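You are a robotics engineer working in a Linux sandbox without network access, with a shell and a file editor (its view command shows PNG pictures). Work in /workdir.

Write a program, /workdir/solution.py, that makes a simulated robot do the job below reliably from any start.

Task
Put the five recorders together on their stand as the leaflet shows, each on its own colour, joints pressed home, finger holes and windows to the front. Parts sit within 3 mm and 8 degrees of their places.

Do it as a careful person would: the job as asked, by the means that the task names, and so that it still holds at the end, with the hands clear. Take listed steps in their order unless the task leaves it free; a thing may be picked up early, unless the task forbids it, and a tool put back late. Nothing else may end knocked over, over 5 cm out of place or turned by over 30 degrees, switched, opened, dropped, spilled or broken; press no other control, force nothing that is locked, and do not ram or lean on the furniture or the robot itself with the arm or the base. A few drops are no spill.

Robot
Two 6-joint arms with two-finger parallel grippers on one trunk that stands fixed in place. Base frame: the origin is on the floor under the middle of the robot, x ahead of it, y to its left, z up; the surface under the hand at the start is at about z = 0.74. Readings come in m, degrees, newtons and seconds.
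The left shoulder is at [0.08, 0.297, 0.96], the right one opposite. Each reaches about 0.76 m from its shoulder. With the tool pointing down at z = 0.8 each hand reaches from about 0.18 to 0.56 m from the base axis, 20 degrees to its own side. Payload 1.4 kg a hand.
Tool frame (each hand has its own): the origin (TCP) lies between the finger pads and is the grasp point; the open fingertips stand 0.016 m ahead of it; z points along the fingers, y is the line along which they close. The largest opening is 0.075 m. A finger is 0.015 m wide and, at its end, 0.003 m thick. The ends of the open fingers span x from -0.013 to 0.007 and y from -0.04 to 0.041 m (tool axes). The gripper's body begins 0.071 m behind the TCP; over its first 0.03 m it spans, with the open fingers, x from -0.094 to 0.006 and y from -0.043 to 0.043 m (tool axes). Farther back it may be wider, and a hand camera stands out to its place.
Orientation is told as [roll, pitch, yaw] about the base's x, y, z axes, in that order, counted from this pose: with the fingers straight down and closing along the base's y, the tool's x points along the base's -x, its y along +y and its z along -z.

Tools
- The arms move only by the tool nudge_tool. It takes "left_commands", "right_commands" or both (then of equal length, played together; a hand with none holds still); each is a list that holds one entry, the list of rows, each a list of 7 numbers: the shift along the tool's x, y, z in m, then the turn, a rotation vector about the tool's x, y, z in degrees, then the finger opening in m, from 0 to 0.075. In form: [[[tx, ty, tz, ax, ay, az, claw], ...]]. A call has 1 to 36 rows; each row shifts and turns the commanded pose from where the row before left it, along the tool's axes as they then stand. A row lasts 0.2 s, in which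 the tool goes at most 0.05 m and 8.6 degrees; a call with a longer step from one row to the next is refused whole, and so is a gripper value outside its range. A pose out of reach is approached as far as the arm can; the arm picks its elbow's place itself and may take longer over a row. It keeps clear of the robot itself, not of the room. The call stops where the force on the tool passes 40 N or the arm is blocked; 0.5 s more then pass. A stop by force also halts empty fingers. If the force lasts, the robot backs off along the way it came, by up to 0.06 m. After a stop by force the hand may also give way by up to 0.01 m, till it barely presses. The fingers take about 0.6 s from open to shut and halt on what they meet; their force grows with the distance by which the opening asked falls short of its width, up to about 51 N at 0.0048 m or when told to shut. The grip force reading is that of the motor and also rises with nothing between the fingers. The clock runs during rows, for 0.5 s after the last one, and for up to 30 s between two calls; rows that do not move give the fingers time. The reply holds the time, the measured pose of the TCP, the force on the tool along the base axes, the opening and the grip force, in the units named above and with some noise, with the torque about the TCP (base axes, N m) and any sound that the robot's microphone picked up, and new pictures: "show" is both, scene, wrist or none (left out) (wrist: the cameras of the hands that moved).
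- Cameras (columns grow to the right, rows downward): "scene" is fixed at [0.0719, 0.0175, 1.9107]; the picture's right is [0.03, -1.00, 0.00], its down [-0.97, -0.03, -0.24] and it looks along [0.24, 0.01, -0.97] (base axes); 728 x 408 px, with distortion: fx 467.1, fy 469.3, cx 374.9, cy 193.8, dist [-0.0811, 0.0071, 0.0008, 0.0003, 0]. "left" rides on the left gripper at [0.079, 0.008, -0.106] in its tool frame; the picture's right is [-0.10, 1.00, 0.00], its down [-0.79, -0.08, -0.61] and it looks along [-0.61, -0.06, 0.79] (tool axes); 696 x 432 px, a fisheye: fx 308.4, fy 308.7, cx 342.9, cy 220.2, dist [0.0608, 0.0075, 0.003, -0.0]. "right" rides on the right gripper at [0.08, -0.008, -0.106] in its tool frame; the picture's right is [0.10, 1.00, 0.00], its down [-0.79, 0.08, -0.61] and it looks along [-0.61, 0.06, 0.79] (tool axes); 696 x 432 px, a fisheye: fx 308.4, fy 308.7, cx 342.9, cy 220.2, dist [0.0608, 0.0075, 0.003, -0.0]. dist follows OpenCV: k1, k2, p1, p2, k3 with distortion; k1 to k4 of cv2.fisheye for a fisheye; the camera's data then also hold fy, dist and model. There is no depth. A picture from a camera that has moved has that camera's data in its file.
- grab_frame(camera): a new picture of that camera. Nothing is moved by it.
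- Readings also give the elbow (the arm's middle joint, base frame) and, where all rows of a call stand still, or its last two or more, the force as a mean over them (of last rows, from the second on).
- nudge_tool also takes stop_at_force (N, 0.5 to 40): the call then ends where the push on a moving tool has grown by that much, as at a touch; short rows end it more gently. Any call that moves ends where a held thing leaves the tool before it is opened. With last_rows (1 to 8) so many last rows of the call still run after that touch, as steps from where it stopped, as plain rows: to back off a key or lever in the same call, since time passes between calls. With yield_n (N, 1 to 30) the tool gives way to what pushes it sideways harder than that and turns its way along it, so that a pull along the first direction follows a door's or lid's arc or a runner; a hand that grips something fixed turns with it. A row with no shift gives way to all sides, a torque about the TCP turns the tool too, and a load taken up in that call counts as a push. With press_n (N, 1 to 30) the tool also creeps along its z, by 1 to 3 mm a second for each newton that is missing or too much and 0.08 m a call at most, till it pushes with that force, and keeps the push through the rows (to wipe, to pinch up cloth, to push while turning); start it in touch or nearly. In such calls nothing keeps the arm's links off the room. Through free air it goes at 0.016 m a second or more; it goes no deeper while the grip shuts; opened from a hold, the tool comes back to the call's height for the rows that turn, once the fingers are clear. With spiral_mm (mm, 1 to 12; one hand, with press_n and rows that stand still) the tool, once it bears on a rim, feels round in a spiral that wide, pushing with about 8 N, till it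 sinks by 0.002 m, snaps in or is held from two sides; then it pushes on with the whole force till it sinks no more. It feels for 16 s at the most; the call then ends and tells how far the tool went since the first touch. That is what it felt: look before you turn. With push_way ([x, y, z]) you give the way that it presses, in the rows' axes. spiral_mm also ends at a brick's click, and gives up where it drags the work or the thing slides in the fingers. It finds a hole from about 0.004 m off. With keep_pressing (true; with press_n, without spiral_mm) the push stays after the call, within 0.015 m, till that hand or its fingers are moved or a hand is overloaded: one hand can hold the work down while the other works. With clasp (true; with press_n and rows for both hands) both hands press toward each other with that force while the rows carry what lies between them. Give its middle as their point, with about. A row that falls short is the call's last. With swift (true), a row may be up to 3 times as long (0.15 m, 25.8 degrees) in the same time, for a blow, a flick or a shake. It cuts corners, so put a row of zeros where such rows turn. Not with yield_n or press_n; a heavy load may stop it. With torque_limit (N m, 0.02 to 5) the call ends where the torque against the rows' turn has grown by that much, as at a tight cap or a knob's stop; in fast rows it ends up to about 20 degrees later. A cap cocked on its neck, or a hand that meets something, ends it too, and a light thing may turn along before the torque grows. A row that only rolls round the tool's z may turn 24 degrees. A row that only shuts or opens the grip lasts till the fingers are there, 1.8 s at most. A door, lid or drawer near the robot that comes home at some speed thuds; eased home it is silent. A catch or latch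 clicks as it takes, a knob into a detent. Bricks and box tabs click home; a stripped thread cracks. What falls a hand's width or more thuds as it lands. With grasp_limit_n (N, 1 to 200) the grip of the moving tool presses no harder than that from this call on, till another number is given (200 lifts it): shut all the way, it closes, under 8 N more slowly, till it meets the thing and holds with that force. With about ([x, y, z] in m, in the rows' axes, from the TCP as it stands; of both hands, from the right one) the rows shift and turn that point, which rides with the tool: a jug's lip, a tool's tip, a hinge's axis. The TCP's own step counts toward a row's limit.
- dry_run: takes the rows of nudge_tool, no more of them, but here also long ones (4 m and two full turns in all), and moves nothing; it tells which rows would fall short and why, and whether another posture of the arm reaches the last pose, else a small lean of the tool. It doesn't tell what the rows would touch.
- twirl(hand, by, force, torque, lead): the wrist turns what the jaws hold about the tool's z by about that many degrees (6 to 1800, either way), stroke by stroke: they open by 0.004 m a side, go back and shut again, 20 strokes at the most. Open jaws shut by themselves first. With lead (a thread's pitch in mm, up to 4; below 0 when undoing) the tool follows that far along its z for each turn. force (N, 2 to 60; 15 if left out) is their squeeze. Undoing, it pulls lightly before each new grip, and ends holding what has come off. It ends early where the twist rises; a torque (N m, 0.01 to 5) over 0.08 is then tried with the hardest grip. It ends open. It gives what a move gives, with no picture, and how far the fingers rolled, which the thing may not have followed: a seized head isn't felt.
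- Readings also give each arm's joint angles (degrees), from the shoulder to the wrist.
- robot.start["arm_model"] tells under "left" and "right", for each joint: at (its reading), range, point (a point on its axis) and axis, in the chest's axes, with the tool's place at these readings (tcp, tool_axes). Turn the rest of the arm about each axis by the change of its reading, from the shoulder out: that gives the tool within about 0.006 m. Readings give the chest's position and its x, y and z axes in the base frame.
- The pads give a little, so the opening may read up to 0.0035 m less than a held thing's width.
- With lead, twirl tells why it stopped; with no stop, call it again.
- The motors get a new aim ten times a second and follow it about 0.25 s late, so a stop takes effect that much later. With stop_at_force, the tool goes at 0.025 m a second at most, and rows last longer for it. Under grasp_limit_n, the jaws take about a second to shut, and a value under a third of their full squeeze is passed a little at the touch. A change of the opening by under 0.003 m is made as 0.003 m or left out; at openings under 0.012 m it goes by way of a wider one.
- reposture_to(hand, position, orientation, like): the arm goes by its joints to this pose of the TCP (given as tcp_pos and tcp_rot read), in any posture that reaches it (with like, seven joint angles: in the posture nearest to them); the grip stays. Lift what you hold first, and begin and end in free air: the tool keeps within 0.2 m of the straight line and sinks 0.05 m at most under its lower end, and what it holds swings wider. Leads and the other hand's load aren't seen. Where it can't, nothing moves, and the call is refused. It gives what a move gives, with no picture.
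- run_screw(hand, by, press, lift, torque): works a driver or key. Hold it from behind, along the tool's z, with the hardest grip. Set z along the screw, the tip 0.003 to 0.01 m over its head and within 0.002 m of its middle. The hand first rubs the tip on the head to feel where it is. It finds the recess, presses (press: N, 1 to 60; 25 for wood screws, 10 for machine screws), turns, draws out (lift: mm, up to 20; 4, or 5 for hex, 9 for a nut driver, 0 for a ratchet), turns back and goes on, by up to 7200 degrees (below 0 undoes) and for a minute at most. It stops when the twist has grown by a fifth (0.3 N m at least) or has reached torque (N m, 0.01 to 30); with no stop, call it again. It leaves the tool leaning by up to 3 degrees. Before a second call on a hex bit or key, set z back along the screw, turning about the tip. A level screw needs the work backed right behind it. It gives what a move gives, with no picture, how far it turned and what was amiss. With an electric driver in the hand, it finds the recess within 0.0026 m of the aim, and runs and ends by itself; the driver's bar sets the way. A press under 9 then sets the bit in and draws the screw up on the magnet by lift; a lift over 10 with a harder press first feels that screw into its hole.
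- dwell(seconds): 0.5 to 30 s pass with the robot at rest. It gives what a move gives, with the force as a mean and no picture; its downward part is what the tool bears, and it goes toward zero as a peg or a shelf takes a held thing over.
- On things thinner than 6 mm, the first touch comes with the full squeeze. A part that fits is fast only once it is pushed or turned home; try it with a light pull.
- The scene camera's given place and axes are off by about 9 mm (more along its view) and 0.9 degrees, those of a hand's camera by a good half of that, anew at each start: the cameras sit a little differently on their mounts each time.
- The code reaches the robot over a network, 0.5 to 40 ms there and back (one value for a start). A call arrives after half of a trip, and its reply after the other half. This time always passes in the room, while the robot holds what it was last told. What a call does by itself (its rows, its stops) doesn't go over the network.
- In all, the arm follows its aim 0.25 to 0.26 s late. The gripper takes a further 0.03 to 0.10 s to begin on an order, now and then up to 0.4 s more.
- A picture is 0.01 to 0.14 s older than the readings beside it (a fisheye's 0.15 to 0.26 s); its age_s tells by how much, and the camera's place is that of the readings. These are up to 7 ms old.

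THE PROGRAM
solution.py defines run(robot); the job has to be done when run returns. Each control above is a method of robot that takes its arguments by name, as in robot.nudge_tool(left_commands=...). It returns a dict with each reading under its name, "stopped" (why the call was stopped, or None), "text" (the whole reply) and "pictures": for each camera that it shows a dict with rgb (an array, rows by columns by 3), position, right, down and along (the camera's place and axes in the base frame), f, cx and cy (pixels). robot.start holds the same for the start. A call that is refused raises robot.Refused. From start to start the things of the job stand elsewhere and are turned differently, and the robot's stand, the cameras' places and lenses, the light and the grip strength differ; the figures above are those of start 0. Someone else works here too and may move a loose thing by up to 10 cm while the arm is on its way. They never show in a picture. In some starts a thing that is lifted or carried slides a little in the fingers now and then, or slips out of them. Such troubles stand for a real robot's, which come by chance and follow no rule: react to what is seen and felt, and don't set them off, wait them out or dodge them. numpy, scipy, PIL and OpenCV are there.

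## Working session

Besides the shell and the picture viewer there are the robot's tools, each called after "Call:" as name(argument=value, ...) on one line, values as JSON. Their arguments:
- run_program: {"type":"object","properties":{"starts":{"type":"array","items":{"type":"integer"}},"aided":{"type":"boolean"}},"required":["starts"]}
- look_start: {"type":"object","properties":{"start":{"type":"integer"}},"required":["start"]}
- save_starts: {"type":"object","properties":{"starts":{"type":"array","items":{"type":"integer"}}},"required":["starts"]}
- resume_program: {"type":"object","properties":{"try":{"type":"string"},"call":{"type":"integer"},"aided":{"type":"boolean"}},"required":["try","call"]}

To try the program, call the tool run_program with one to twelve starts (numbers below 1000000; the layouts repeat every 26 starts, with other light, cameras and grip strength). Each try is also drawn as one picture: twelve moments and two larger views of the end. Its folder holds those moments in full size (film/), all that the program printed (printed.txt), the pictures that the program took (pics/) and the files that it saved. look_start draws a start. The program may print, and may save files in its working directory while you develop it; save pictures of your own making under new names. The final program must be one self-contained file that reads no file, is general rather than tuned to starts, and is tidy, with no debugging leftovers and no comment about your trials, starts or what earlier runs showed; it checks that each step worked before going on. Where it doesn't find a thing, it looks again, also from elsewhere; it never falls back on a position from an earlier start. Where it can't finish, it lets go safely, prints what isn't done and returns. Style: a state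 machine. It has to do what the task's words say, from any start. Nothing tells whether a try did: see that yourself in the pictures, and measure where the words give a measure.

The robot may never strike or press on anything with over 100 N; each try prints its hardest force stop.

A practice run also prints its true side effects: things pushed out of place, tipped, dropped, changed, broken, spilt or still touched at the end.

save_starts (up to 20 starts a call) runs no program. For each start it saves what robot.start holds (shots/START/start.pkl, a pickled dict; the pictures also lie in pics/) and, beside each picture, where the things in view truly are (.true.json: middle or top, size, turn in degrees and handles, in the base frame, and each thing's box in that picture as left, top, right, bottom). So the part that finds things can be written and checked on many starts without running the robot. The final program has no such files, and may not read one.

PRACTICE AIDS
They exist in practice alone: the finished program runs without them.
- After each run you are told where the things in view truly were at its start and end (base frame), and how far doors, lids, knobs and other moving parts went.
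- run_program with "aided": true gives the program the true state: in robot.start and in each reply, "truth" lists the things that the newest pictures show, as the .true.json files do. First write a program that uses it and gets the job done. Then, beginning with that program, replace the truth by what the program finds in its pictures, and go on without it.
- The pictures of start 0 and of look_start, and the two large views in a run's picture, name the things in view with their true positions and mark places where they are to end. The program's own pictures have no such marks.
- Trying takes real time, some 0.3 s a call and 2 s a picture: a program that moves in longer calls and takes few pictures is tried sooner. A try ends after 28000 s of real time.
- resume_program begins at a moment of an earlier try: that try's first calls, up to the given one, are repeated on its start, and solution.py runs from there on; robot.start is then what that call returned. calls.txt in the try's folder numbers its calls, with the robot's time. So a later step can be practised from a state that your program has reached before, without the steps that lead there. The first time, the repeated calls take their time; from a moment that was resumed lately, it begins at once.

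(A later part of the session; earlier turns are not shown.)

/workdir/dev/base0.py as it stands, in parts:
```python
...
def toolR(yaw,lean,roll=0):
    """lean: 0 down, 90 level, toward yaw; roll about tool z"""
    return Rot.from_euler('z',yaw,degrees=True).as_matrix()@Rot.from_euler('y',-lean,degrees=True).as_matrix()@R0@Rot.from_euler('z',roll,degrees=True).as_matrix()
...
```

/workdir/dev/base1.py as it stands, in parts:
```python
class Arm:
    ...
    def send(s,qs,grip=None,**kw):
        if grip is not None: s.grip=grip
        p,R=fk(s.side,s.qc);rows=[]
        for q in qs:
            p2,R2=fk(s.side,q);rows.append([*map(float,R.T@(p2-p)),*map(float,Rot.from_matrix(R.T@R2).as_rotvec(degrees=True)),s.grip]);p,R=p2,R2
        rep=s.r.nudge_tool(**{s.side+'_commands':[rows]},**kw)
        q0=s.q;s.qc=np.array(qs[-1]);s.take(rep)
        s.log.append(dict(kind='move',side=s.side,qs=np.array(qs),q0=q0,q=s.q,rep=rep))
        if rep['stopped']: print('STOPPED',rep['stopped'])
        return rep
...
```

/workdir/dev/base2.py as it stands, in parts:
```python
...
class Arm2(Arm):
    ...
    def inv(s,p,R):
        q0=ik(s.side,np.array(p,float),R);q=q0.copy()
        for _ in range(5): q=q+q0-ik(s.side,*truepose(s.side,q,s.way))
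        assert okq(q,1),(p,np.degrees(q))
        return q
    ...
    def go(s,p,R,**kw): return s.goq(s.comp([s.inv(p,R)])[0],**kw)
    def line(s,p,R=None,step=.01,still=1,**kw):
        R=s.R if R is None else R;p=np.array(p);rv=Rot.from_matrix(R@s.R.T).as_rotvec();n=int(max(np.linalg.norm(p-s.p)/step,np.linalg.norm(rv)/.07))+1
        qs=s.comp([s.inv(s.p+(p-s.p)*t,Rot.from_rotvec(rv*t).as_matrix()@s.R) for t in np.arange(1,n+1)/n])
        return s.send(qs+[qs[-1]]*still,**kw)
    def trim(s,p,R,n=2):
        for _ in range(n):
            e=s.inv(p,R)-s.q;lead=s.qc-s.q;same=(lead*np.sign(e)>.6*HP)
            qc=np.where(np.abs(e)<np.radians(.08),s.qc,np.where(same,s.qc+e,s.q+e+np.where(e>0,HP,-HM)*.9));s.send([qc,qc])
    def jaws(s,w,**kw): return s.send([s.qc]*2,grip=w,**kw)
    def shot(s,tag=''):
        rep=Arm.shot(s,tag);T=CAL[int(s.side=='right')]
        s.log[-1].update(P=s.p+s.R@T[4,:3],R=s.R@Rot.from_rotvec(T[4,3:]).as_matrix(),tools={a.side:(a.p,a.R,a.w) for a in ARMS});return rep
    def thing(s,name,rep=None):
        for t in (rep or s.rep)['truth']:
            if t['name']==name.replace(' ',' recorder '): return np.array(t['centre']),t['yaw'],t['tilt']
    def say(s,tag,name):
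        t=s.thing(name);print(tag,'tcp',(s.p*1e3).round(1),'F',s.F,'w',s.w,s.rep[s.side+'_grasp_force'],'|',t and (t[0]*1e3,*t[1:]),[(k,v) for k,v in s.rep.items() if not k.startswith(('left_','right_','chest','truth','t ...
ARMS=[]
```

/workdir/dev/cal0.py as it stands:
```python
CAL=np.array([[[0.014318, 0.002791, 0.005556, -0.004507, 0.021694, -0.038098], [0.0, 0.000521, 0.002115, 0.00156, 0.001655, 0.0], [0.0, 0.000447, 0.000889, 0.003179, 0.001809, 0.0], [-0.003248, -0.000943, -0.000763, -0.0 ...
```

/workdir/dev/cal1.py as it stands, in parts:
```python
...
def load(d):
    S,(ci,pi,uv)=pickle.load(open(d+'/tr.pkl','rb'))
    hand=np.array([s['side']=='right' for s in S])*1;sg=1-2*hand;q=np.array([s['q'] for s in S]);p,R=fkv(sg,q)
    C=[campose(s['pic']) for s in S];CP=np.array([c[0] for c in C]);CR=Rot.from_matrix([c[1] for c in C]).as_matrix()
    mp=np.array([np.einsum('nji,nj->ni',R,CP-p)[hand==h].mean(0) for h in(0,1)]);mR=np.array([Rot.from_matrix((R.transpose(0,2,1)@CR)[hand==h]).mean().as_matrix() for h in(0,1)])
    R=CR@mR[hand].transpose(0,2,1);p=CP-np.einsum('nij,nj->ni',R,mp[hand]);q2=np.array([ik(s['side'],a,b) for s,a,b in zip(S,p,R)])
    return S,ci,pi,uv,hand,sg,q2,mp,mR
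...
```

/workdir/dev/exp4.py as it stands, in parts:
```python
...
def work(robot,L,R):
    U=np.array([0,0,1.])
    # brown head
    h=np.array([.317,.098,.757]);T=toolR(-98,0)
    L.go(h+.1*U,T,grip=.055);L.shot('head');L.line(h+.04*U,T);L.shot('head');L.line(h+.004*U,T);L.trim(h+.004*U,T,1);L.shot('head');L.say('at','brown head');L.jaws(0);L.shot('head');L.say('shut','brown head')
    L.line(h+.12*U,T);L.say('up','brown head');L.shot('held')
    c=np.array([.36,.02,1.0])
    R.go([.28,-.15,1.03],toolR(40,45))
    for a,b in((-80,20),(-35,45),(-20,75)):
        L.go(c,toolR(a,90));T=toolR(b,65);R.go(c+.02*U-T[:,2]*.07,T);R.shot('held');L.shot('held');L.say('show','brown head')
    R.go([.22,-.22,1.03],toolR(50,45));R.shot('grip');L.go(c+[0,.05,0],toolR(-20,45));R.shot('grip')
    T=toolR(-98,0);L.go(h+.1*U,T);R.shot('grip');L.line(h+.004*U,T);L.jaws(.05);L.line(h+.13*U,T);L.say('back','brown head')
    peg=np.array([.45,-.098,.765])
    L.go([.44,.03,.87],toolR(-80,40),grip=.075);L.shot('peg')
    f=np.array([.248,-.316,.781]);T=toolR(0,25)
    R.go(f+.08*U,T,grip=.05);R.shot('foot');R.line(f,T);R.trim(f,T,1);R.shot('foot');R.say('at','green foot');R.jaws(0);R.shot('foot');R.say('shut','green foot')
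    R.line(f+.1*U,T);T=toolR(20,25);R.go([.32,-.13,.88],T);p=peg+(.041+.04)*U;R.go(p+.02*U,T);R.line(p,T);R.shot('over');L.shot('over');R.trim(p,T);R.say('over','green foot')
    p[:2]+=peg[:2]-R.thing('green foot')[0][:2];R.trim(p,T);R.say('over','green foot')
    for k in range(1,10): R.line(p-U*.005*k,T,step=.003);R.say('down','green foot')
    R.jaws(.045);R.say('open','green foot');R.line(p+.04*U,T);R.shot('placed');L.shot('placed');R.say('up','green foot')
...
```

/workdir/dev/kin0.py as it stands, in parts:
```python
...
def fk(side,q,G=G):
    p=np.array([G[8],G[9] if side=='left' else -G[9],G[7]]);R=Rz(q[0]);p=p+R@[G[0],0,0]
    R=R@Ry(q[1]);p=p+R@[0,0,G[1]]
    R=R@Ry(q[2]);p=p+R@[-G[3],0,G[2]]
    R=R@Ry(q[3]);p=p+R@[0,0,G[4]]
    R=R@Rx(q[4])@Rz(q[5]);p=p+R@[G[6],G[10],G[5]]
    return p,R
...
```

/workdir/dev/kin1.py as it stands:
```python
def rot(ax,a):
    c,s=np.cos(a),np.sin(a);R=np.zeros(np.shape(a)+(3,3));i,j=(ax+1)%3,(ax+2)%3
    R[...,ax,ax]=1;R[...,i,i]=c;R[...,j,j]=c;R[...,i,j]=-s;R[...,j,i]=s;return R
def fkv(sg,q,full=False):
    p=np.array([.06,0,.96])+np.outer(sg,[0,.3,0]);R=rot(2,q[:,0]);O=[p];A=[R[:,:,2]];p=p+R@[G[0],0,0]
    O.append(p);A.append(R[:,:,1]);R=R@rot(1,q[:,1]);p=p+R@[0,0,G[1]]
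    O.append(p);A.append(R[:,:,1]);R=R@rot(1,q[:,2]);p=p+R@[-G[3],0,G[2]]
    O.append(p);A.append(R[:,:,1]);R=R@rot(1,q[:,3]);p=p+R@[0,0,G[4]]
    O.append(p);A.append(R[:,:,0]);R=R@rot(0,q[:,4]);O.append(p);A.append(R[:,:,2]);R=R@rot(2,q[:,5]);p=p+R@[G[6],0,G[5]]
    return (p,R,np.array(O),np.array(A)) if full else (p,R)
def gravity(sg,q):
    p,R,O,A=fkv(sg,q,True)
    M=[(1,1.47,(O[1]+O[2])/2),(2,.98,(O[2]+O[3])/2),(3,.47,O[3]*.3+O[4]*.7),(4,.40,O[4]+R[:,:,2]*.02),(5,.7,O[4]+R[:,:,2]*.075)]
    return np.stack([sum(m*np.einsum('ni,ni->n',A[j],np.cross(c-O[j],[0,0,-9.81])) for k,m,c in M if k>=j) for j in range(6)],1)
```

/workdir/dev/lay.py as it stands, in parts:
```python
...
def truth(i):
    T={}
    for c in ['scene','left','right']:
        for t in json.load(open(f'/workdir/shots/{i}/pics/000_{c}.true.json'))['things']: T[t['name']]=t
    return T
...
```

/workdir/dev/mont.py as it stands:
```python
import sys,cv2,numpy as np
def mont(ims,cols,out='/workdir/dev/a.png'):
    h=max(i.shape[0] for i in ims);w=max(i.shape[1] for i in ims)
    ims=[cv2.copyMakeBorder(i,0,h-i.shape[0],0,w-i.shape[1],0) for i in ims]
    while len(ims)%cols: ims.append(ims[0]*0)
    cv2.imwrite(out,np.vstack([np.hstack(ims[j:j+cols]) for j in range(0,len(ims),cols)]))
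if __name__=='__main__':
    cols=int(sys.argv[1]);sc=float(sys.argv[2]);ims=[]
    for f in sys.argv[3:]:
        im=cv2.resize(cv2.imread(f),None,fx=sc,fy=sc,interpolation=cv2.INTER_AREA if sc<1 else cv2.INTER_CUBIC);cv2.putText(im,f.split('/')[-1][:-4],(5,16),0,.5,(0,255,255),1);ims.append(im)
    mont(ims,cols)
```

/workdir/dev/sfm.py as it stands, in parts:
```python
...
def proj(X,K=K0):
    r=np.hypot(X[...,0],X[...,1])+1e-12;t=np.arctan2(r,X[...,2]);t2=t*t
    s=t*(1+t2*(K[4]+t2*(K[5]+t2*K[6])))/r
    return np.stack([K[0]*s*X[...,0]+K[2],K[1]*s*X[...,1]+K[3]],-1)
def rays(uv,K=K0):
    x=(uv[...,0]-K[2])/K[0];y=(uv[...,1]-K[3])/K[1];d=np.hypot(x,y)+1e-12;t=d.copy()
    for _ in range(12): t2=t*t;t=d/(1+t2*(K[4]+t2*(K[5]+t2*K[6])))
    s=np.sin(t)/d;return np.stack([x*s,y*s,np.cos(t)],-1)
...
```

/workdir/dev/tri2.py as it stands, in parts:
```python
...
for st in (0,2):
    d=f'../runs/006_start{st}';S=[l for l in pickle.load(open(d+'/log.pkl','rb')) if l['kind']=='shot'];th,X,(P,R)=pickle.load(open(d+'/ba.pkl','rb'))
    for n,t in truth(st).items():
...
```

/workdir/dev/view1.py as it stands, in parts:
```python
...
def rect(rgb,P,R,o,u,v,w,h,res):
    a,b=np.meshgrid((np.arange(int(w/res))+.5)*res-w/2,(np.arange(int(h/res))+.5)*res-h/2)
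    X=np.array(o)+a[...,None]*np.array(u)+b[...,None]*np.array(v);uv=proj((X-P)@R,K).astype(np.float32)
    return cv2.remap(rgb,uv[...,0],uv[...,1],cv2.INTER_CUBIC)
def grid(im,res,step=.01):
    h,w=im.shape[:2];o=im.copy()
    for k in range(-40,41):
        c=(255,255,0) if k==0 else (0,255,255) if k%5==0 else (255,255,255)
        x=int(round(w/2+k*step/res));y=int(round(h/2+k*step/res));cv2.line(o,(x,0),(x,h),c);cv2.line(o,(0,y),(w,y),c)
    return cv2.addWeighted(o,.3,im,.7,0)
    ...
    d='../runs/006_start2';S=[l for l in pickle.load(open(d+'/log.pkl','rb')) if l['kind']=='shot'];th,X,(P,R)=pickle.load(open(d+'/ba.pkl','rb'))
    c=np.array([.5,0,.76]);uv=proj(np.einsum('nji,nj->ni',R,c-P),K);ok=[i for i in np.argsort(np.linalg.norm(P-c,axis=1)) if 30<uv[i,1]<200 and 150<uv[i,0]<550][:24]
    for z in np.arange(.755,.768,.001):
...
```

```bash
cd /workdir/dev; python3 - <<'E'
import pickle
for l in pickle.load(open('../runs/007_start0/log.pkl','rb'))[:6]:
    T=l['truth'] if l['kind']=='shot' else l['rep']['truth']
    print(l['kind'],l.get('rep',{}).get('left_tcp_pos'),[(t['centre'],t['yaw']) for t in T if t['name']=='brown recorder head'])
E
python3 - <<'E'
s=open('base1.py').read()
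s=s.replace("""        for q in qs:
            p2,R2=fk(s.side,q);rows""","""        qq=[];last=s.qc
        for q in qs:
            a,b=fk(s.side,last),fk(s.side,q);n=int(max(np.linalg.norm(a[0]-b[0])/.047,Rot.from_matrix(a[1].T@b[1]).magnitude()/.145))+1
            qq+=[last+(q-last)*k/n for k in range(1,n+1)];last=q
        for q in qq:
            p2,R2=fk(s.side,q);rows""")
open('base1.py','w').write(s)
s=open('exp4.py').read()
s=s.replace("L.go(h+.1*U,T,grip=.055);L.shot('head');","L.go(h+.1*U,T,grip=.055);h,yw,_=L.thing('brown head');yw=(yw+120)%180-120;T=toolR(yw,0);L.go(h+.1*U,T);L.shot('head');").replace("T=toolR(-98,0);L.go(h+.1*U,T);R.shot","T=toolR(yw,0);L.go(h+.1*U,T);R.shot")
open('exp4.py','w').write(s)
E
cat base0.py kin0.py kin1.py cal0.py base1.py base2.py exp4.py > ../solution.py
```

```text
move [0.3156, 0.0889, 0.8577] [([0.317, 0.098, 0.755], 82.0)]
shot None [([0.317, 0.098, 0.755], 82.0)]
move [0.3164, 0.0891, 0.7976] [([0.366, 0.083, 0.755], -171.0)]
shot None [([0.366, 0.083, 0.755], -171.0)]
move [0.3155, 0.0891, 0.7601] [([0.366, 0.083, 0.755], -171.0)]
move [0.3155, 0.089, 0.7592] [([0.366, 0.083, 0.755], -171.0)]
```

Call:
run_program(starts=[0], aided=true)

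```text
start 0: the program crashed; ended at 79 s after 51 calls; force stops 0; side effects: none; picture: runs/008_start0/film.png
truly, at the start (base frame, m): red recorder foot middle [0.559, 0.145, 0.765], turned -79.0 degrees; cream recorder foot middle [0.329, -0.451, 0.773], turned 69.0 degrees; brown recorder foot middle [0.582, -0.168, 0.773], turned 125.0 degrees; blue recorder foot middle [0.235, 0.277, 0.773], turned 35.0 degrees; green recorder foot middle [0.248, -0.316, 0.765], turned -128.0 degrees; red recorder body middle [0.376, -0.283, 0.817], turned -46.0 degrees; red recorder head middle [0.258, 0.206, 0.753], turned 20.0 degrees; cream recorder body middle [0.419, -0.218, 0.835], turned -83.0 degrees; cream recorder head middle [0.46, 0.338, 0.755], turned 111.0 degrees; brown recorder body middle [0.487, -0.329, 0.835], turned -38.0 degrees; brown recorder head middle [0.317, 0.098, 0.755], turned 82.0 degrees; blue recorder body middle [0.453, -0.274, 0.835], turned -68.0 degrees; blue recorder head middle [0.504, 0.53, 0.755], turned 74.0 degrees; green recorder body middle [0.411, -0.339, 0.817], turned -30.0 degrees; green recorder head middle [0.309, 0.391, 0.753], turned -79.0 degrees; drying board middle [0.423, -0.292, 0.762], turned -58.0 degrees
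truly, at the end (base frame, m): red recorder foot middle [0.559, 0.145, 0.765], turned -79.0 degrees; cream recorder foot middle [0.329, -0.451, 0.773], turned 69.0 degrees; brown recorder foot middle [0.582, -0.168, 0.773], turned 125.0 degrees; blue recorder foot middle [0.235, 0.277, 0.773], turned 35.0 degrees; green recorder foot middle [0.248, -0.316, 0.765], turned -128.0 degrees; red recorder body middle [0.376, -0.283, 0.817], turned -46.0 degrees; red recorder head middle [0.258, 0.206, 0.753], turned 20.0 degrees; cream recorder body middle [0.419, -0.218, 0.835], turned -83.0 degrees; cream recorder head middle [0.46, 0.338, 0.755], turned 111.0 degrees; brown recorder body middle [0.487, -0.329, 0.835], turned -38.0 degrees; brown recorder head middle [0.314, 0.098, 0.755], turned -9.0 degrees; blue recorder body middle [0.453, -0.274, 0.835], turned -68.0 degrees; blue recorder head middle [0.504, 0.53, 0.755], turned 74.0 degrees; green recorder body middle [0.411, -0.339, 0.817], turned -30.0 degrees; green recorder head middle [0.309, 0.391, 0.753], turned -79.0 degrees; recorder stand middle [0.45, 0.05, 0.773], turned -90.0 degrees
at tcp [316.1  97.8 758.7] F [-1.4 -1.   2.5] w 0.055 0.1 | (array([317.,  98., 755.]), 82.0, 89) []
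shut tcp [315.9  98.  758.4] F [-1.  -0.5  5.3] w 0.027 51.3 | (array([315.,  98., 755.]), 139.0, 89) []
up tcp [317.1  98.2 871.6] F [ 0.4 -0.8 -3.3] w 0.0251 50.4 | (array([315.,  95., 866.]), 170.0, 90) []
show tcp [359.8  21.  996.2] F [ 4.1 -3.8 -1.2] w 0.0251 51.1 | (array([358.,  15., 994.]), 102.0, 1) []
show tcp [369.6  34.8 991.7] F [ 8.1 -0.9 -3.4] w 0.0251 51.5 | (array([371.,  32., 988.]), 151.0, 2) []
show tcp [359.9  26.5 991.2] F [-1.4  6.7  0.3] w 0.0251 50.9 | (array([361.,  23., 989.]), 163.0, 2) []
back tcp [316.8  97.9 881.3] F [-0.3 -0.4 -4.1] w 0.05 0.0 | (array([314.,  98., 755.]), -9.0, 90) []
at tcp [ 251.3 -289.7  819.7] F [-0.7  1.6  1.9] w 0.05 0.0 | (array([ 248., -316.,  765.]), -128.0, 0) [('right hand out of reach, approached as far as the arm can', "row 2 (row 2: the arm would meet the robot's body; short by 0.016 m and 5.0 degrees)")]
shut tcp [ 251.4 -290.6  819.5] F [1.3 0.6 1.5] w 0.0 39.2 | (array([ 248., -316.,  765.]), -128.0, 0) []
STOPPED stopped in row 5 (right hand): the arm was blocked (hand on the other arm); the commanded pose is now the measured one
over tcp [417.   -0.8 901.8] F [-2.6  0.9  1. ] w 0.0 39.3 | (array([ 248., -316.,  765.]), -128.0, 0) [('stops so far', 1)]
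Traceback (most recent call last):
  File "solution.py", line 144, in run
    try: work(robot,L,R)
         ~~~~^^^^^^^^^^^
  File "solution.py", line 163, in work
    p[:2]+=peg[:2]-R.thing('green foot')[0][:2];R.trim(p,T);R.say('over','green foot')
                                                ~~~~~~^^^^^
  File "solution.py", line 129, in trim
    e=s.inv(p,R)-s.q;lead=s.qc-s.q;same=(lead*np.sign(e)>.6*HP)
      ~~~~~^^^^^
  File "solution.py", line 115, in inv
    assert okq(q,1),(p,np.degrees(q))
           ~~~^^^^^
AssertionError: (array([0.652, 0.12 , 0.846]), array([nan, nan, nan, nan, nan, nan]))
```

```bash
cd /workdir; python3 - <<'E'
import pickle,sys,cv2;sys.path.insert(0,'dev')
from mont import mont
S=[l for l in pickle.load(open('runs/008_start0/log.pkl','rb')) if l['kind']=='shot']
print([(i,s['side'][0],s['tag']) for i,s in enumerate(S)])
mont([S[i]['pic']['rgb'][::-1,::-1,::-1][:,60:-60].copy() for i in (3,5,6,7,9,11,12,13,14)],3)
E
```

```text
[(0, 'l', 'head'), (1, 'l', 'head'), (2, 'l', 'head'), (3, 'l', 'head'), (4, 'l', 'held'), (5, 'r', 'held'), (6, 'l', 'held'), (7, 'r', 'held'), (8, 'l', 'held'), (9, 'r', 'held'), (10, 'l', 'held'), (11, 'r', 'grip'), (12, 'r', 'grip'), (13, 'r', 'grip'), (14, 'l', 'peg'), (15, 'r', 'foot'), (16, 'r', 'foot'), (17, 'r', 'foot'), (18, 'r', 'over'), (19, 'l', 'over')]
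```

View /workdir/dev/a.png

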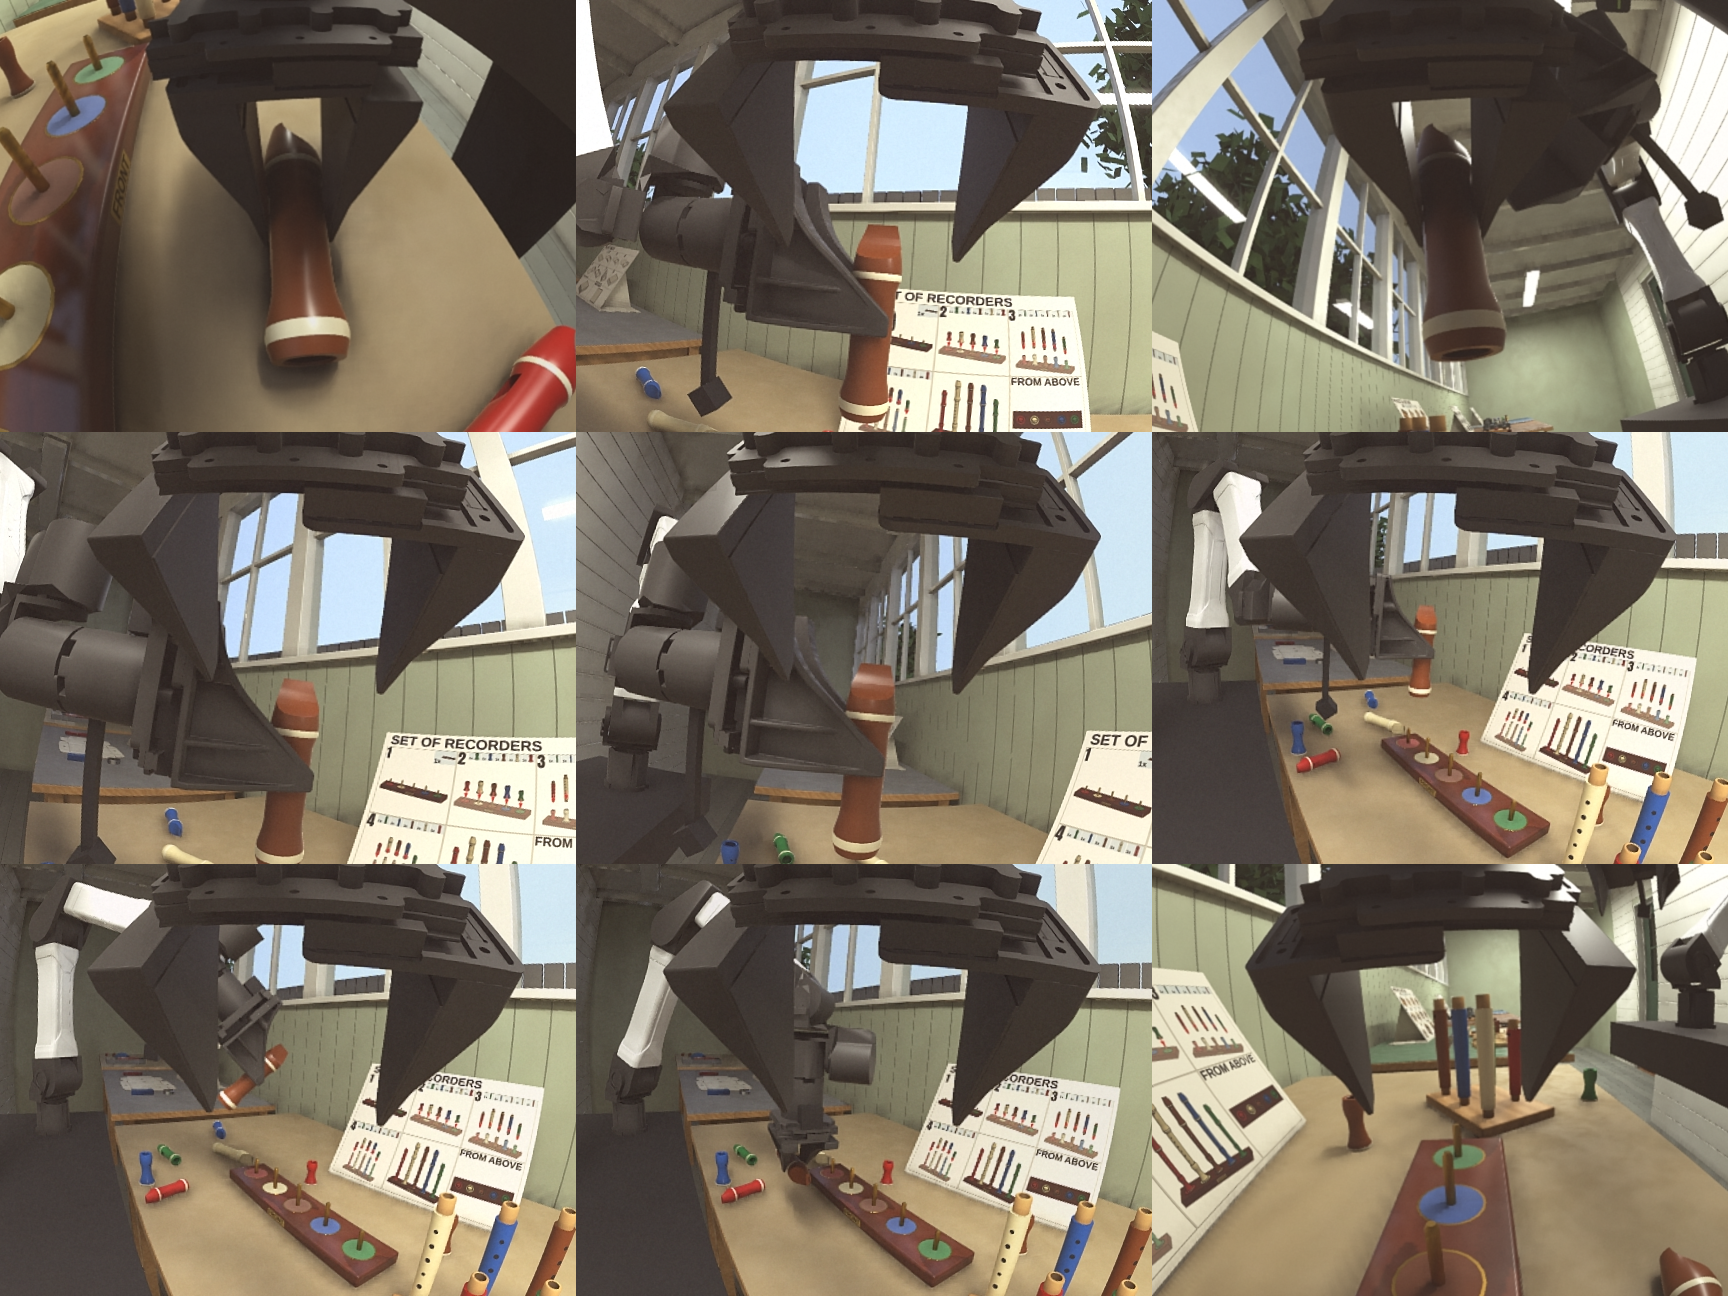

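```bash
cd /workdir
cd dev; cat > view3.py <<'E'
from view1 import *
S=[l for l in pickle.load(open('../runs/008_start0/log.pkl','rb')) if l['kind']=='shot']
ims=[]
for i,y in((9,-.016),(5,0)):
    s=S[i];p,R,w=s['tools']['left']
    im=rect(s['pic']['rgb'],s['P'],s['R'],p+R@[0,y,-.1 if y==0 else -.05],R[:,2],R[:,0],.28 if y==0 else .16,.24,.0003)
    ims.append(grid((255*(im/255.)**.6).astype(np.uint8),.0003)[...,::-1])
cv2.imwrite('a.png',np.hstack(ims))
s=S[14]
for uv in([1600,1022],[1600,1050],[1725,1048],[1725,1105]):
    d=s['R']@rays(np.array([695-(uv[0]-1152+60),431-(uv[1]-864.)]),K);print(uv,[(s['P']+d*(x-s['P'][0])/d[0]).round(3).tolist() for x in(.11,.13,.15,.17)])
s=S[12]
for uv in([123,1115],[135,1290]):
    d=s['R']@rays(np.array([695-(uv[0]+60),431-(uv[1]-864.)]),K);print(uv,[(s['P']+d*(x-s['P'][2])/d[2]).round(3).tolist() for x in(.87,.89,.91)])
E
python3 view3.py
```

```text
[1600, 1022] [[0.11, -0.616, 0.847], [0.13, -0.566, 0.851], [0.15, -0.517, 0.855], [0.17, -0.467, 0.859]]
[1600, 1050] [[0.11, -0.614, 0.774], [0.13, -0.565, 0.783], [0.15, -0.515, 0.791], [0.17, -0.466, 0.799]]
[1725, 1048] [[0.11, -0.168, 0.847], [0.13, -0.147, 0.851], [0.15, -0.126, 0.855], [0.17, -0.105, 0.859]]
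[1725, 1105] [[0.11, -0.155, 0.776], [0.13, -0.135, 0.784], [0.15, -0.114, 0.793], [0.17, -0.094, 0.801]]
[123, 1115] [[0.205, 0.352, 0.87], [0.199, 0.279, 0.89], [0.192, 0.206, 0.91]]
[135, 1290] [[0.155, -0.136, 0.87], [0.154, -0.156, 0.89], [0.152, -0.176, 0.91]]
```

View /workdir/dev/a.png

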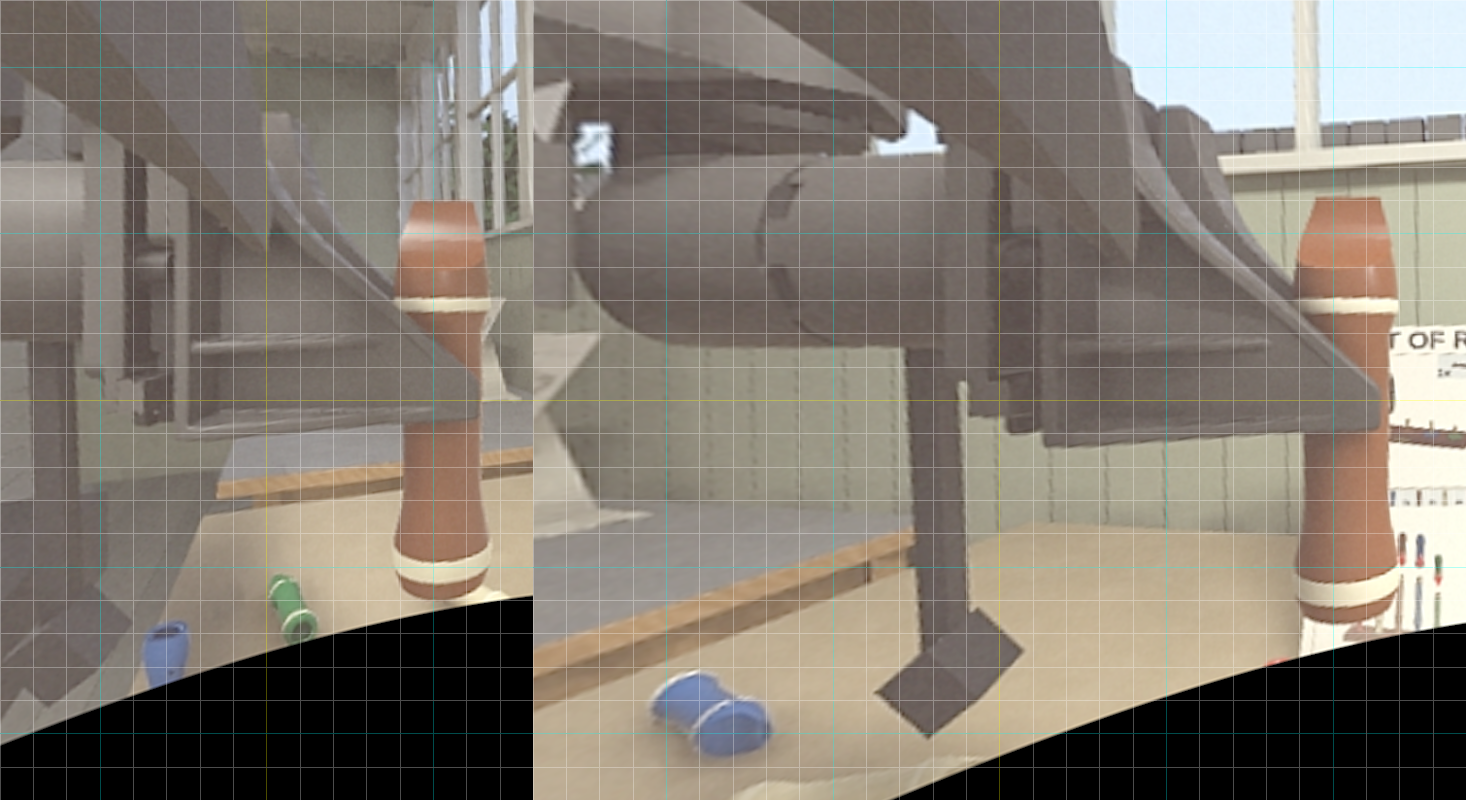

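```bash
cd /workdir
cd dev; cat > view4.py <<'E'
from view1 import *
from lay import truth
ims=[]
for st in(0,2):
  d=f'../runs/006_start{st}';S=[l for l in pickle.load(open(d+'/log.pkl','rb')) if l['kind']=='shot'];th,X,(P,R)=pickle.load(open(d+'/ba.pkl','rb'))
  for n,t in truth(st).items():
    if 'foot' not in n: continue
    c=np.array(t['centre'])+[-.005,0,-.006];uv=proj(np.einsum('nji,nj->ni',R,c-P),K);v=P-c;az=(np.degrees(np.arctan2(v[:,1],v[:,0]))-t['yaw']+90+180)%360-180
    ok=[i for i in np.argsort(np.linalg.norm(v,axis=1)**2/np.linalg.norm(v[:,:2],axis=1)) if 15<uv[i,1]<230 and 50<uv[i,0]<650 and abs(az[i])<50][:2]
    for i in ok:
        u=np.cross([0,0,1],v[i]);u/=np.linalg.norm(u);im=rect(S[i]['pic']['rgb'],P[i],R[i],c,u,[0,0,-1],.05,.1,.0004);im=np.clip(im*(200/np.percentile(im,95)),0,255).astype(np.uint8);cv2.putText(im,'%d'%az[i],(3,14),0,.5,(0,0,0));ims.append(im[...,::-1].copy())
mont(ims,12)
E
python3 view4.py
```

```text
(no output)
```

View /workdir/dev/a.png

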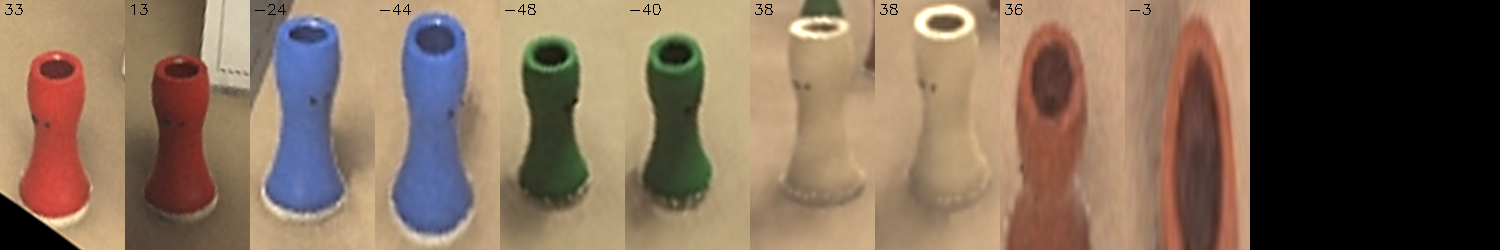

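```bash
cd /workdir
cd dev; cat > exp5.py <<'E'
def run(robot):
    log=[]
    L=Arm2(robot,'left',log);R=Arm2(robot,'right',log);ARMS[:]=[L,R]
    try: work(robot,L,R)
    finally: pickle.dump(log,open('log.pkl','wb'))
U=np.array([0,0,1.])
def pick(A,name,dz,T):
    for _ in range(2):
        f=A.thing(name)[0]+dz*U;A.go(f-.06*T[:,2],T,grip=.05);A.shot(name)
    f=A.thing(name)[0]+dz*U;A.line(f,T);A.trim(f,T,1);A.shot(name);A.say('at',name);A.jaws(0);A.shot(name);A.say('shut',name)
def push(A,d,n,name,T):
    p=A.p.copy();dq=A.inv(p+d,T)-A.inv(p,T)
    for k in range(n):
        rep=A.send([A.qc+dq]*3);A.say('push',name)
        if rep['stopped']: A.qc=A.q.copy();break
def work(robot,L,R):
    peg=np.array([.45,.124,.765])
    L.go([.41,.25,.86],toolR(-70,40))
    n='cream foot';T=toolR(-40,35);pick(R,n,.023,T)
    R.line(R.p+.2*U,T,step=.03);T=toolR(40,35);R.go([.3,-.13,1.],T);p=peg+(.056+.05)*U;R.go(p+.02*U,T);R.line(p,T);R.trim(p,T);R.say('over',n)
    p[:2]+=peg[:2]-R.thing(n)[0][:2];p[1]+=.003;R.trim(p,T);R.say('over',n);R.shot('over');L.shot('over')
    for k in range(1,8): R.line(p-U*.0075*k,T,step=.004);R.say('down',n)
    push(R,-.003*U,5,n,T);R.line(R.p+.001*U,T)
    R.jaws(.045);R.say('open',n);R.line(p+.0*U,T);R.shot('placed');L.shot('placed');R.say('up',n)
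    R.go([.3,-.15,.97],toolR(0,50))
    n='cream body';T=toolR(-10,60);pick(R,n,.035,T)
    R.line(R.p+.1*U,T);R.say('up',n);R.go([.34,-.1,.99],T);T=toolR(25,60)
    p=peg+(.066+.1145+.008)*U;R.go(p+.02*U,T);R.line(p,T);R.trim(p,T);R.say('over',n)
    p[:2]+=R.thing('cream foot')[0][:2]-R.thing(n)[0][:2];R.trim(p,T);R.say('over',n);R.shot('over');L.shot('over')
    for k in range(1,4): R.line(p-U*.003*k,T,step=.003);R.say('down',n)
    push(R,-.003*U,16,n,T);R.say('foot','cream foot')
    L.shot('in');R.shot('in')
    R.line(R.p+.001*U,T);R.jaws(.045);R.say('open',n);R.line(R.p-T[:,2]*.06,T);R.shot('placed');L.shot('placed');R.say('up',n)
E
cat base0.py kin0.py kin1.py cal0.py base1.py base2.py exp5.py > ../solution.py
```

```text
(no output)
```

Call:
run_program(starts=[0], aided=true)

```text
start 0: the program ran to its end; ended at 100 s after 83 calls; force stops 0; side effects: none; picture: runs/009_start0/film.png
truly, at the start (base frame, m): red recorder foot middle [0.559, 0.145, 0.765], turned -79.0 degrees; cream recorder foot middle [0.329, -0.451, 0.773], turned 69.0 degrees; brown recorder foot middle [0.582, -0.168, 0.773], turned 125.0 degrees; blue recorder foot middle [0.235, 0.277, 0.773], turned 35.0 degrees; green recorder foot middle [0.248, -0.316, 0.765], turned -128.0 degrees; red recorder body middle [0.376, -0.283, 0.817], turned -46.0 degrees; red recorder head middle [0.258, 0.206, 0.753], turned 20.0 degrees; cream recorder body middle [0.419, -0.218, 0.835], turned -83.0 degrees; cream recorder head middle [0.46, 0.338, 0.755], turned 111.0 degrees; brown recorder body middle [0.487, -0.329, 0.835], turned -38.0 degrees; brown recorder head middle [0.317, 0.098, 0.755], turned 82.0 degrees; blue recorder body middle [0.453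, -0.274, 0.835], turned -68.0 degrees; blue recorder head middle [0.504, 0.53, 0.755], turned 74.0 degrees; green recorder body middle [0.411, -0.339, 0.817], turned -30.0 degrees; green recorder head middle [0.309, 0.391, 0.753], turned -79.0 degrees; drying board middle [0.423, -0.292, 0.762], turned -58.0 degrees
truly, at the end (base frame, m): red recorder foot middle [0.56, 0.145, 0.765], turned -79.0 degrees; cream recorder foot middle [0.542, 0.133, 0.754], turned -71.0 degrees; brown recorder foot middle [0.582, -0.168, 0.773], turned 125.0 degrees; blue recorder foot middle [0.235, 0.277, 0.773], turned 35.0 degrees; green recorder foot middle [0.248, -0.316, 0.765], turned -128.0 degrees; red recorder body middle [0.376, -0.282, 0.817], turned -46.0 degrees; red recorder head middle [0.258, 0.206, 0.753], turned 20.0 degrees; cream recorder body middle [0.461, 0.071, 0.775], turned 97.0 degrees; cream recorder head middle [0.46, 0.338, 0.755], turned 111.0 degrees; brown recorder body middle [0.487, -0.329, 0.835], turned -38.0 degrees; brown recorder head middle [0.317, 0.098, 0.755], turned 82.0 degrees; blue recorder body middle [0.453, -0.274, 0.835], turned -68.0 degrees; blue recorder head middle [0.504, 0.53, 0.755], turned 74.0 degrees; green recorder body middle [0.411, -0.338, 0.817], turned -30.0 degrees; green recorder head middle [0.309, 0.391, 0.753], turned -79.0 degrees; recorder stand middle [0.45, 0.05, 0.773], turned -90.0 degrees
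222.,  934.]), -81.0, 1) []
over tcp [450.4 123.5 951.9] F [ 1.1  1.4 -2.8] w 0.0211 51.2 | (array([444., 119., 915.]), -45.0, 1) []
over tcp [544.9 139.2 958. ] F [-7.2 -8.1 -1.4] w 0.0211 51.0 | (array([539., 134., 923.]), -45.0, 0) []
down tcp [544.  136.3 949.4] F [0.4 0.6 3. ] w 0.0211 50.9 | (array([539., 131., 915.]), -45.0, 1) []
down tcp [545.3 136.8 951. ] F [0.5 1.5 2.8] w 0.0211 51.2 | (array([540., 132., 915.]), -45.0, 0) []
down tcp [543.5 137.6 946.7] F [0.3 0.1 2.2] w 0.0211 50.8 | (array([538., 133., 912.]), -45.0, 0) []
push tcp [544.2 138.4 945.7] F [1.  0.7 3.6] w 0.0211 51.0 | (array([539., 133., 910.]), -45.0, 0) []
push tcp [543.8 137.9 942.4] F [ 1.1 -0.3  2.5] w 0.0211 51.0 | (array([539., 133., 907.]), -45.0, 0) []
push tcp [543.6 137.6 938.7] F [ 0.6 -0.3  2.2] w 0.0211 50.7 | (array([538., 133., 904.]), -45.0, 1) []
push tcp [544.  138.  936.5] F [2.  0.6 3. ] w 0.0211 51.2 | (array([539., 133., 901.]), -45.0, 0) []
push tcp [543.9 137.8 932.7] F [2.6 0.3 2.7] w 0.0211 51.2 | (array([538., 133., 898.]), -45.0, 1) []
push tcp [544.1 138.  930.9] F [ 0.7 -0.3  3.3] w 0.0211 51.1 | (array([539., 133., 895.]), -45.0, 0) []
push tcp [544.2 138.  926.5] F [0.8 0.  3.3] w 0.0211 51.3 | (array([539., 133., 891.]), -45.0, 1) []
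push tcp [543.8 137.5 923.4] F [ 0.8 -0.3  2.7] w 0.0211 51.1 | (array([538., 133., 888.]), -45.0, 0) []
push tcp [543.1 136.8 919.2] F [0.5 0.2 2.7] w 0.0211 51.4 | (array([538., 132., 884.]), -45.0, 1) []
push tcp [543.  136.6 917.4] F [ 1.8 -0.2  2.4] w 0.0211 50.8 | (array([538., 132., 882.]), -45.0, 1) []
push tcp [542.6 136.1 913.7] F [1.  1.2 2.7] w 0.0211 51.1 | (array([537., 132., 879.]), -45.0, 1) []
push tcp [542.7 136.2 913.2] F [ 0.4 -0.1  3.3] w 0.0211 51.3 | (array([537., 132., 879.]), -45.0, 0) []
push tcp [542.4 135.8 910.5] F [1.2 0.1 3.1] w 0.0211 50.7 | (array([537., 131., 875.]), -46.0, 0) []
push tcp [542.3 135.2 906.5] F [0.5 0.9 2.8] w 0.0211 50.9 | (array([537., 131., 871.]), -46.0, 1) []
push tcp [541.7 134.5 901.8] F [1.  0.8 3. ] w 0.0211 51.2 | (array([536., 130., 867.]), -46.0, 1) []
push tcp [542.3 135.2 901.5] F [0.5 0.8 2.7] w 0.0211 51.0 | (array([537., 131., 866.]), -46.0, 0) []
foot tcp [542.3 135.2 901.5] F [0.5 0.8 2.7] w 0.0211 51.0 | (array([539., 133., 754.]), -76.0, 93) []
open tcp [541.1 135.  899.1] F [ 4.4  3.2 -0.6] w 0.0451 0.1 | (array([461.,  71., 775.]), 97.0, 89) []
up tcp [494.7 114.2 921.1] F [7.4 6.7 0. ] w 0.0451 0.0 | (array([461.,  71., 775.]), 97.0, 89) []
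```

```bash
cd /workdir; head -32 $(ls -d runs/* | tail -1)/printed.txt | sed 's/array//; s/  */ /g' | cut -c1-200
```

```text
at tcp [ 330.2 -451.6 795.2] F [ 0.2 0.6 -3.1] w 0.05 0.1 | (([ 329., -451., 773.]), 69.0, 0) []
shut tcp [ 330.9 -452. 795.5] F [1. 0.3 0.3] w 0.0251 51.0 | (([ 328., -453., 773.]), 68.0, 0) []
over tcp [448.4 123.2 868.8] F [-7.1 -9.1 0. ] w 0.0251 51.2 | (([442., 117., 849.]), 148.0, 1) []
over tcp [459.1 134.9 870.4] F [-7.6 -9.5 -0.5] w 0.0251 50.9 | (([454., 130., 852.]), 148.0, 0) []
down tcp [456. 132.1 861.2] F [7. 7.2 0.8] w 0.0251 50.8 | (([451., 127., 842.]), 148.0, 1) []
down tcp [458.7 135.2 859.4] F [0.7 2. 3.6] w 0.0251 51.0 | (([454., 130., 840.]), 148.0, 0) []
down tcp [462.7 139.4 858.2] F [4.2 4.1 6.7] w 0.0251 50.9 | (([457., 134., 840.]), 147.0, 3) []
down tcp [463.6 140.3 857.7] F [2.4 1.7 5.8] w 0.0251 51.4 | (([458., 134., 839.]), 147.0, 4) []
down tcp [466.3 143.1 856.5] F [1. 0.2 5.9] w 0.0248 50.9 | (([459., 136., 839.]), 145.0, 8) []
down tcp [469. 147. 854.8] F [-0.6 -1.4 6. ] w 0.0246 51.2 | (([462., 137., 837.]), 143.0, 12) []
down tcp [470.8 148.1 853.8] F [0.8 1.1 7.2] w 0.0244 51.6 | (([463., 138., 837.]), 141.0, 15) []
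push tcp [470.6 147.9 852.3] F [1.9 1.1 7.1] w 0.0244 51.4 | (([463., 138., 837.]), 140.0, 15) []
push tcp [471.8 149.2 851.8] F [1.7 1.9 8.2] w 0.0232 51.0 | (([463., 138., 837.]), 131.0, 15) []
push tcp [472. 149.4 851.7] F [1.2 2.1 8.8] w 0.0232 51.4 | (([463., 138., 837.]), 131.0, 15) []
push tcp [473. 150.5 850. ] F [1.5 0.9 9.6] w 0.0232 51.4 | (([464., 139., 836.]), 132.0, 17) []
push tcp [474.3 152. 849.4] F [ 3. 1.5 10.3] w 0.0232 51.3 | (([464., 140., 835.]), 132.0, 19) []
open tcp [475.2 151.3 854. ] F [ -9.9 -10. -0.9] w 0.0454 0.1 | (([538., 133., 755.]), -27.0, 93) []
up tcp [456.4 133.2 863.2] F [6.4 8.2 0.6] w 0.0454 0.0 | (([539., 133., 754.]), -76.0, 93) []
at tcp [ 421.5 -217.4 872.1] F [-4.9 -1.3 1.1] w 0.0503 0.2 | (([ 419., -218., 835.]), -83.0, 0) []
shut tcp [ 421.7 -218.1 871.9] F [-5.6 0.5 0.2] w 0.021 50.8 | (([ 419., -219., 835.]), -83.0, 1) []
up tcp [ 420.5 -219.3 970.3] F [-0.5 0.9 -4.1] w 0.0211 51.2 | (([ 415., -222., 934.]), -81.0, 1) []
over tcp [450.4 123.5 951.9] F [ 1.1 1.4 -2.8] w 0.0211 51.2 | (([444., 119., 915.]), -45.0, 1) []
over tcp [544.9 139.2 958. ] F [-7.2 -8.1 -1.4] w 0.0211 51.0 | (([539., 134., 923.]), -45.0, 0) []
down tcp [544. 136.3 949.4] F [0.4 0.6 3. ] w 0.0211 50.9 | (([539., 131., 915.]), -45.0, 1) []
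down tcp [545.3 136.8 951. ] F [0.5 1.5 2.8] w 0.0211 51.2 | (([540., 132., 915.]), -45.0, 0) []
down tcp [543.5 137.6 946.7] F [0.3 0.1 2.2] w 0.0211 50.8 | (([538., 133., 912.]), -45.0, 0) []
push tcp [544.2 138.4 945.7] F [1. 0.7 3.6] w 0.0211 51.0 | (([539., 133., 910.]), -45.0, 0) []
push tcp [543.8 137.9 942.4] F [ 1.1 -0.3 2.5] w 0.0211 51.0 | (([539., 133., 907.]), -45.0, 0) []
push tcp [543.6 137.6 938.7] F [ 0.6 -0.3 2.2] w 0.0211 50.7 | (([538., 133., 904.]), -45.0, 1) []
push tcp [544. 138. 936.5] F [2. 0.6 3. ] w 0.0211 51.2 | (([539., 133., 901.]), -45.0, 0) []
push tcp [543.9 137.8 932.7] F [2.6 0.3 2.7] w 0.0211 51.2 | (([538., 133., 898.]), -45.0, 1) []
push tcp [544.1 138. 930.9] F [ 0.7 -0.3 3.3] w 0.0211 51.1 | (([539., 133., 895.]), -45.0, 0) []
```

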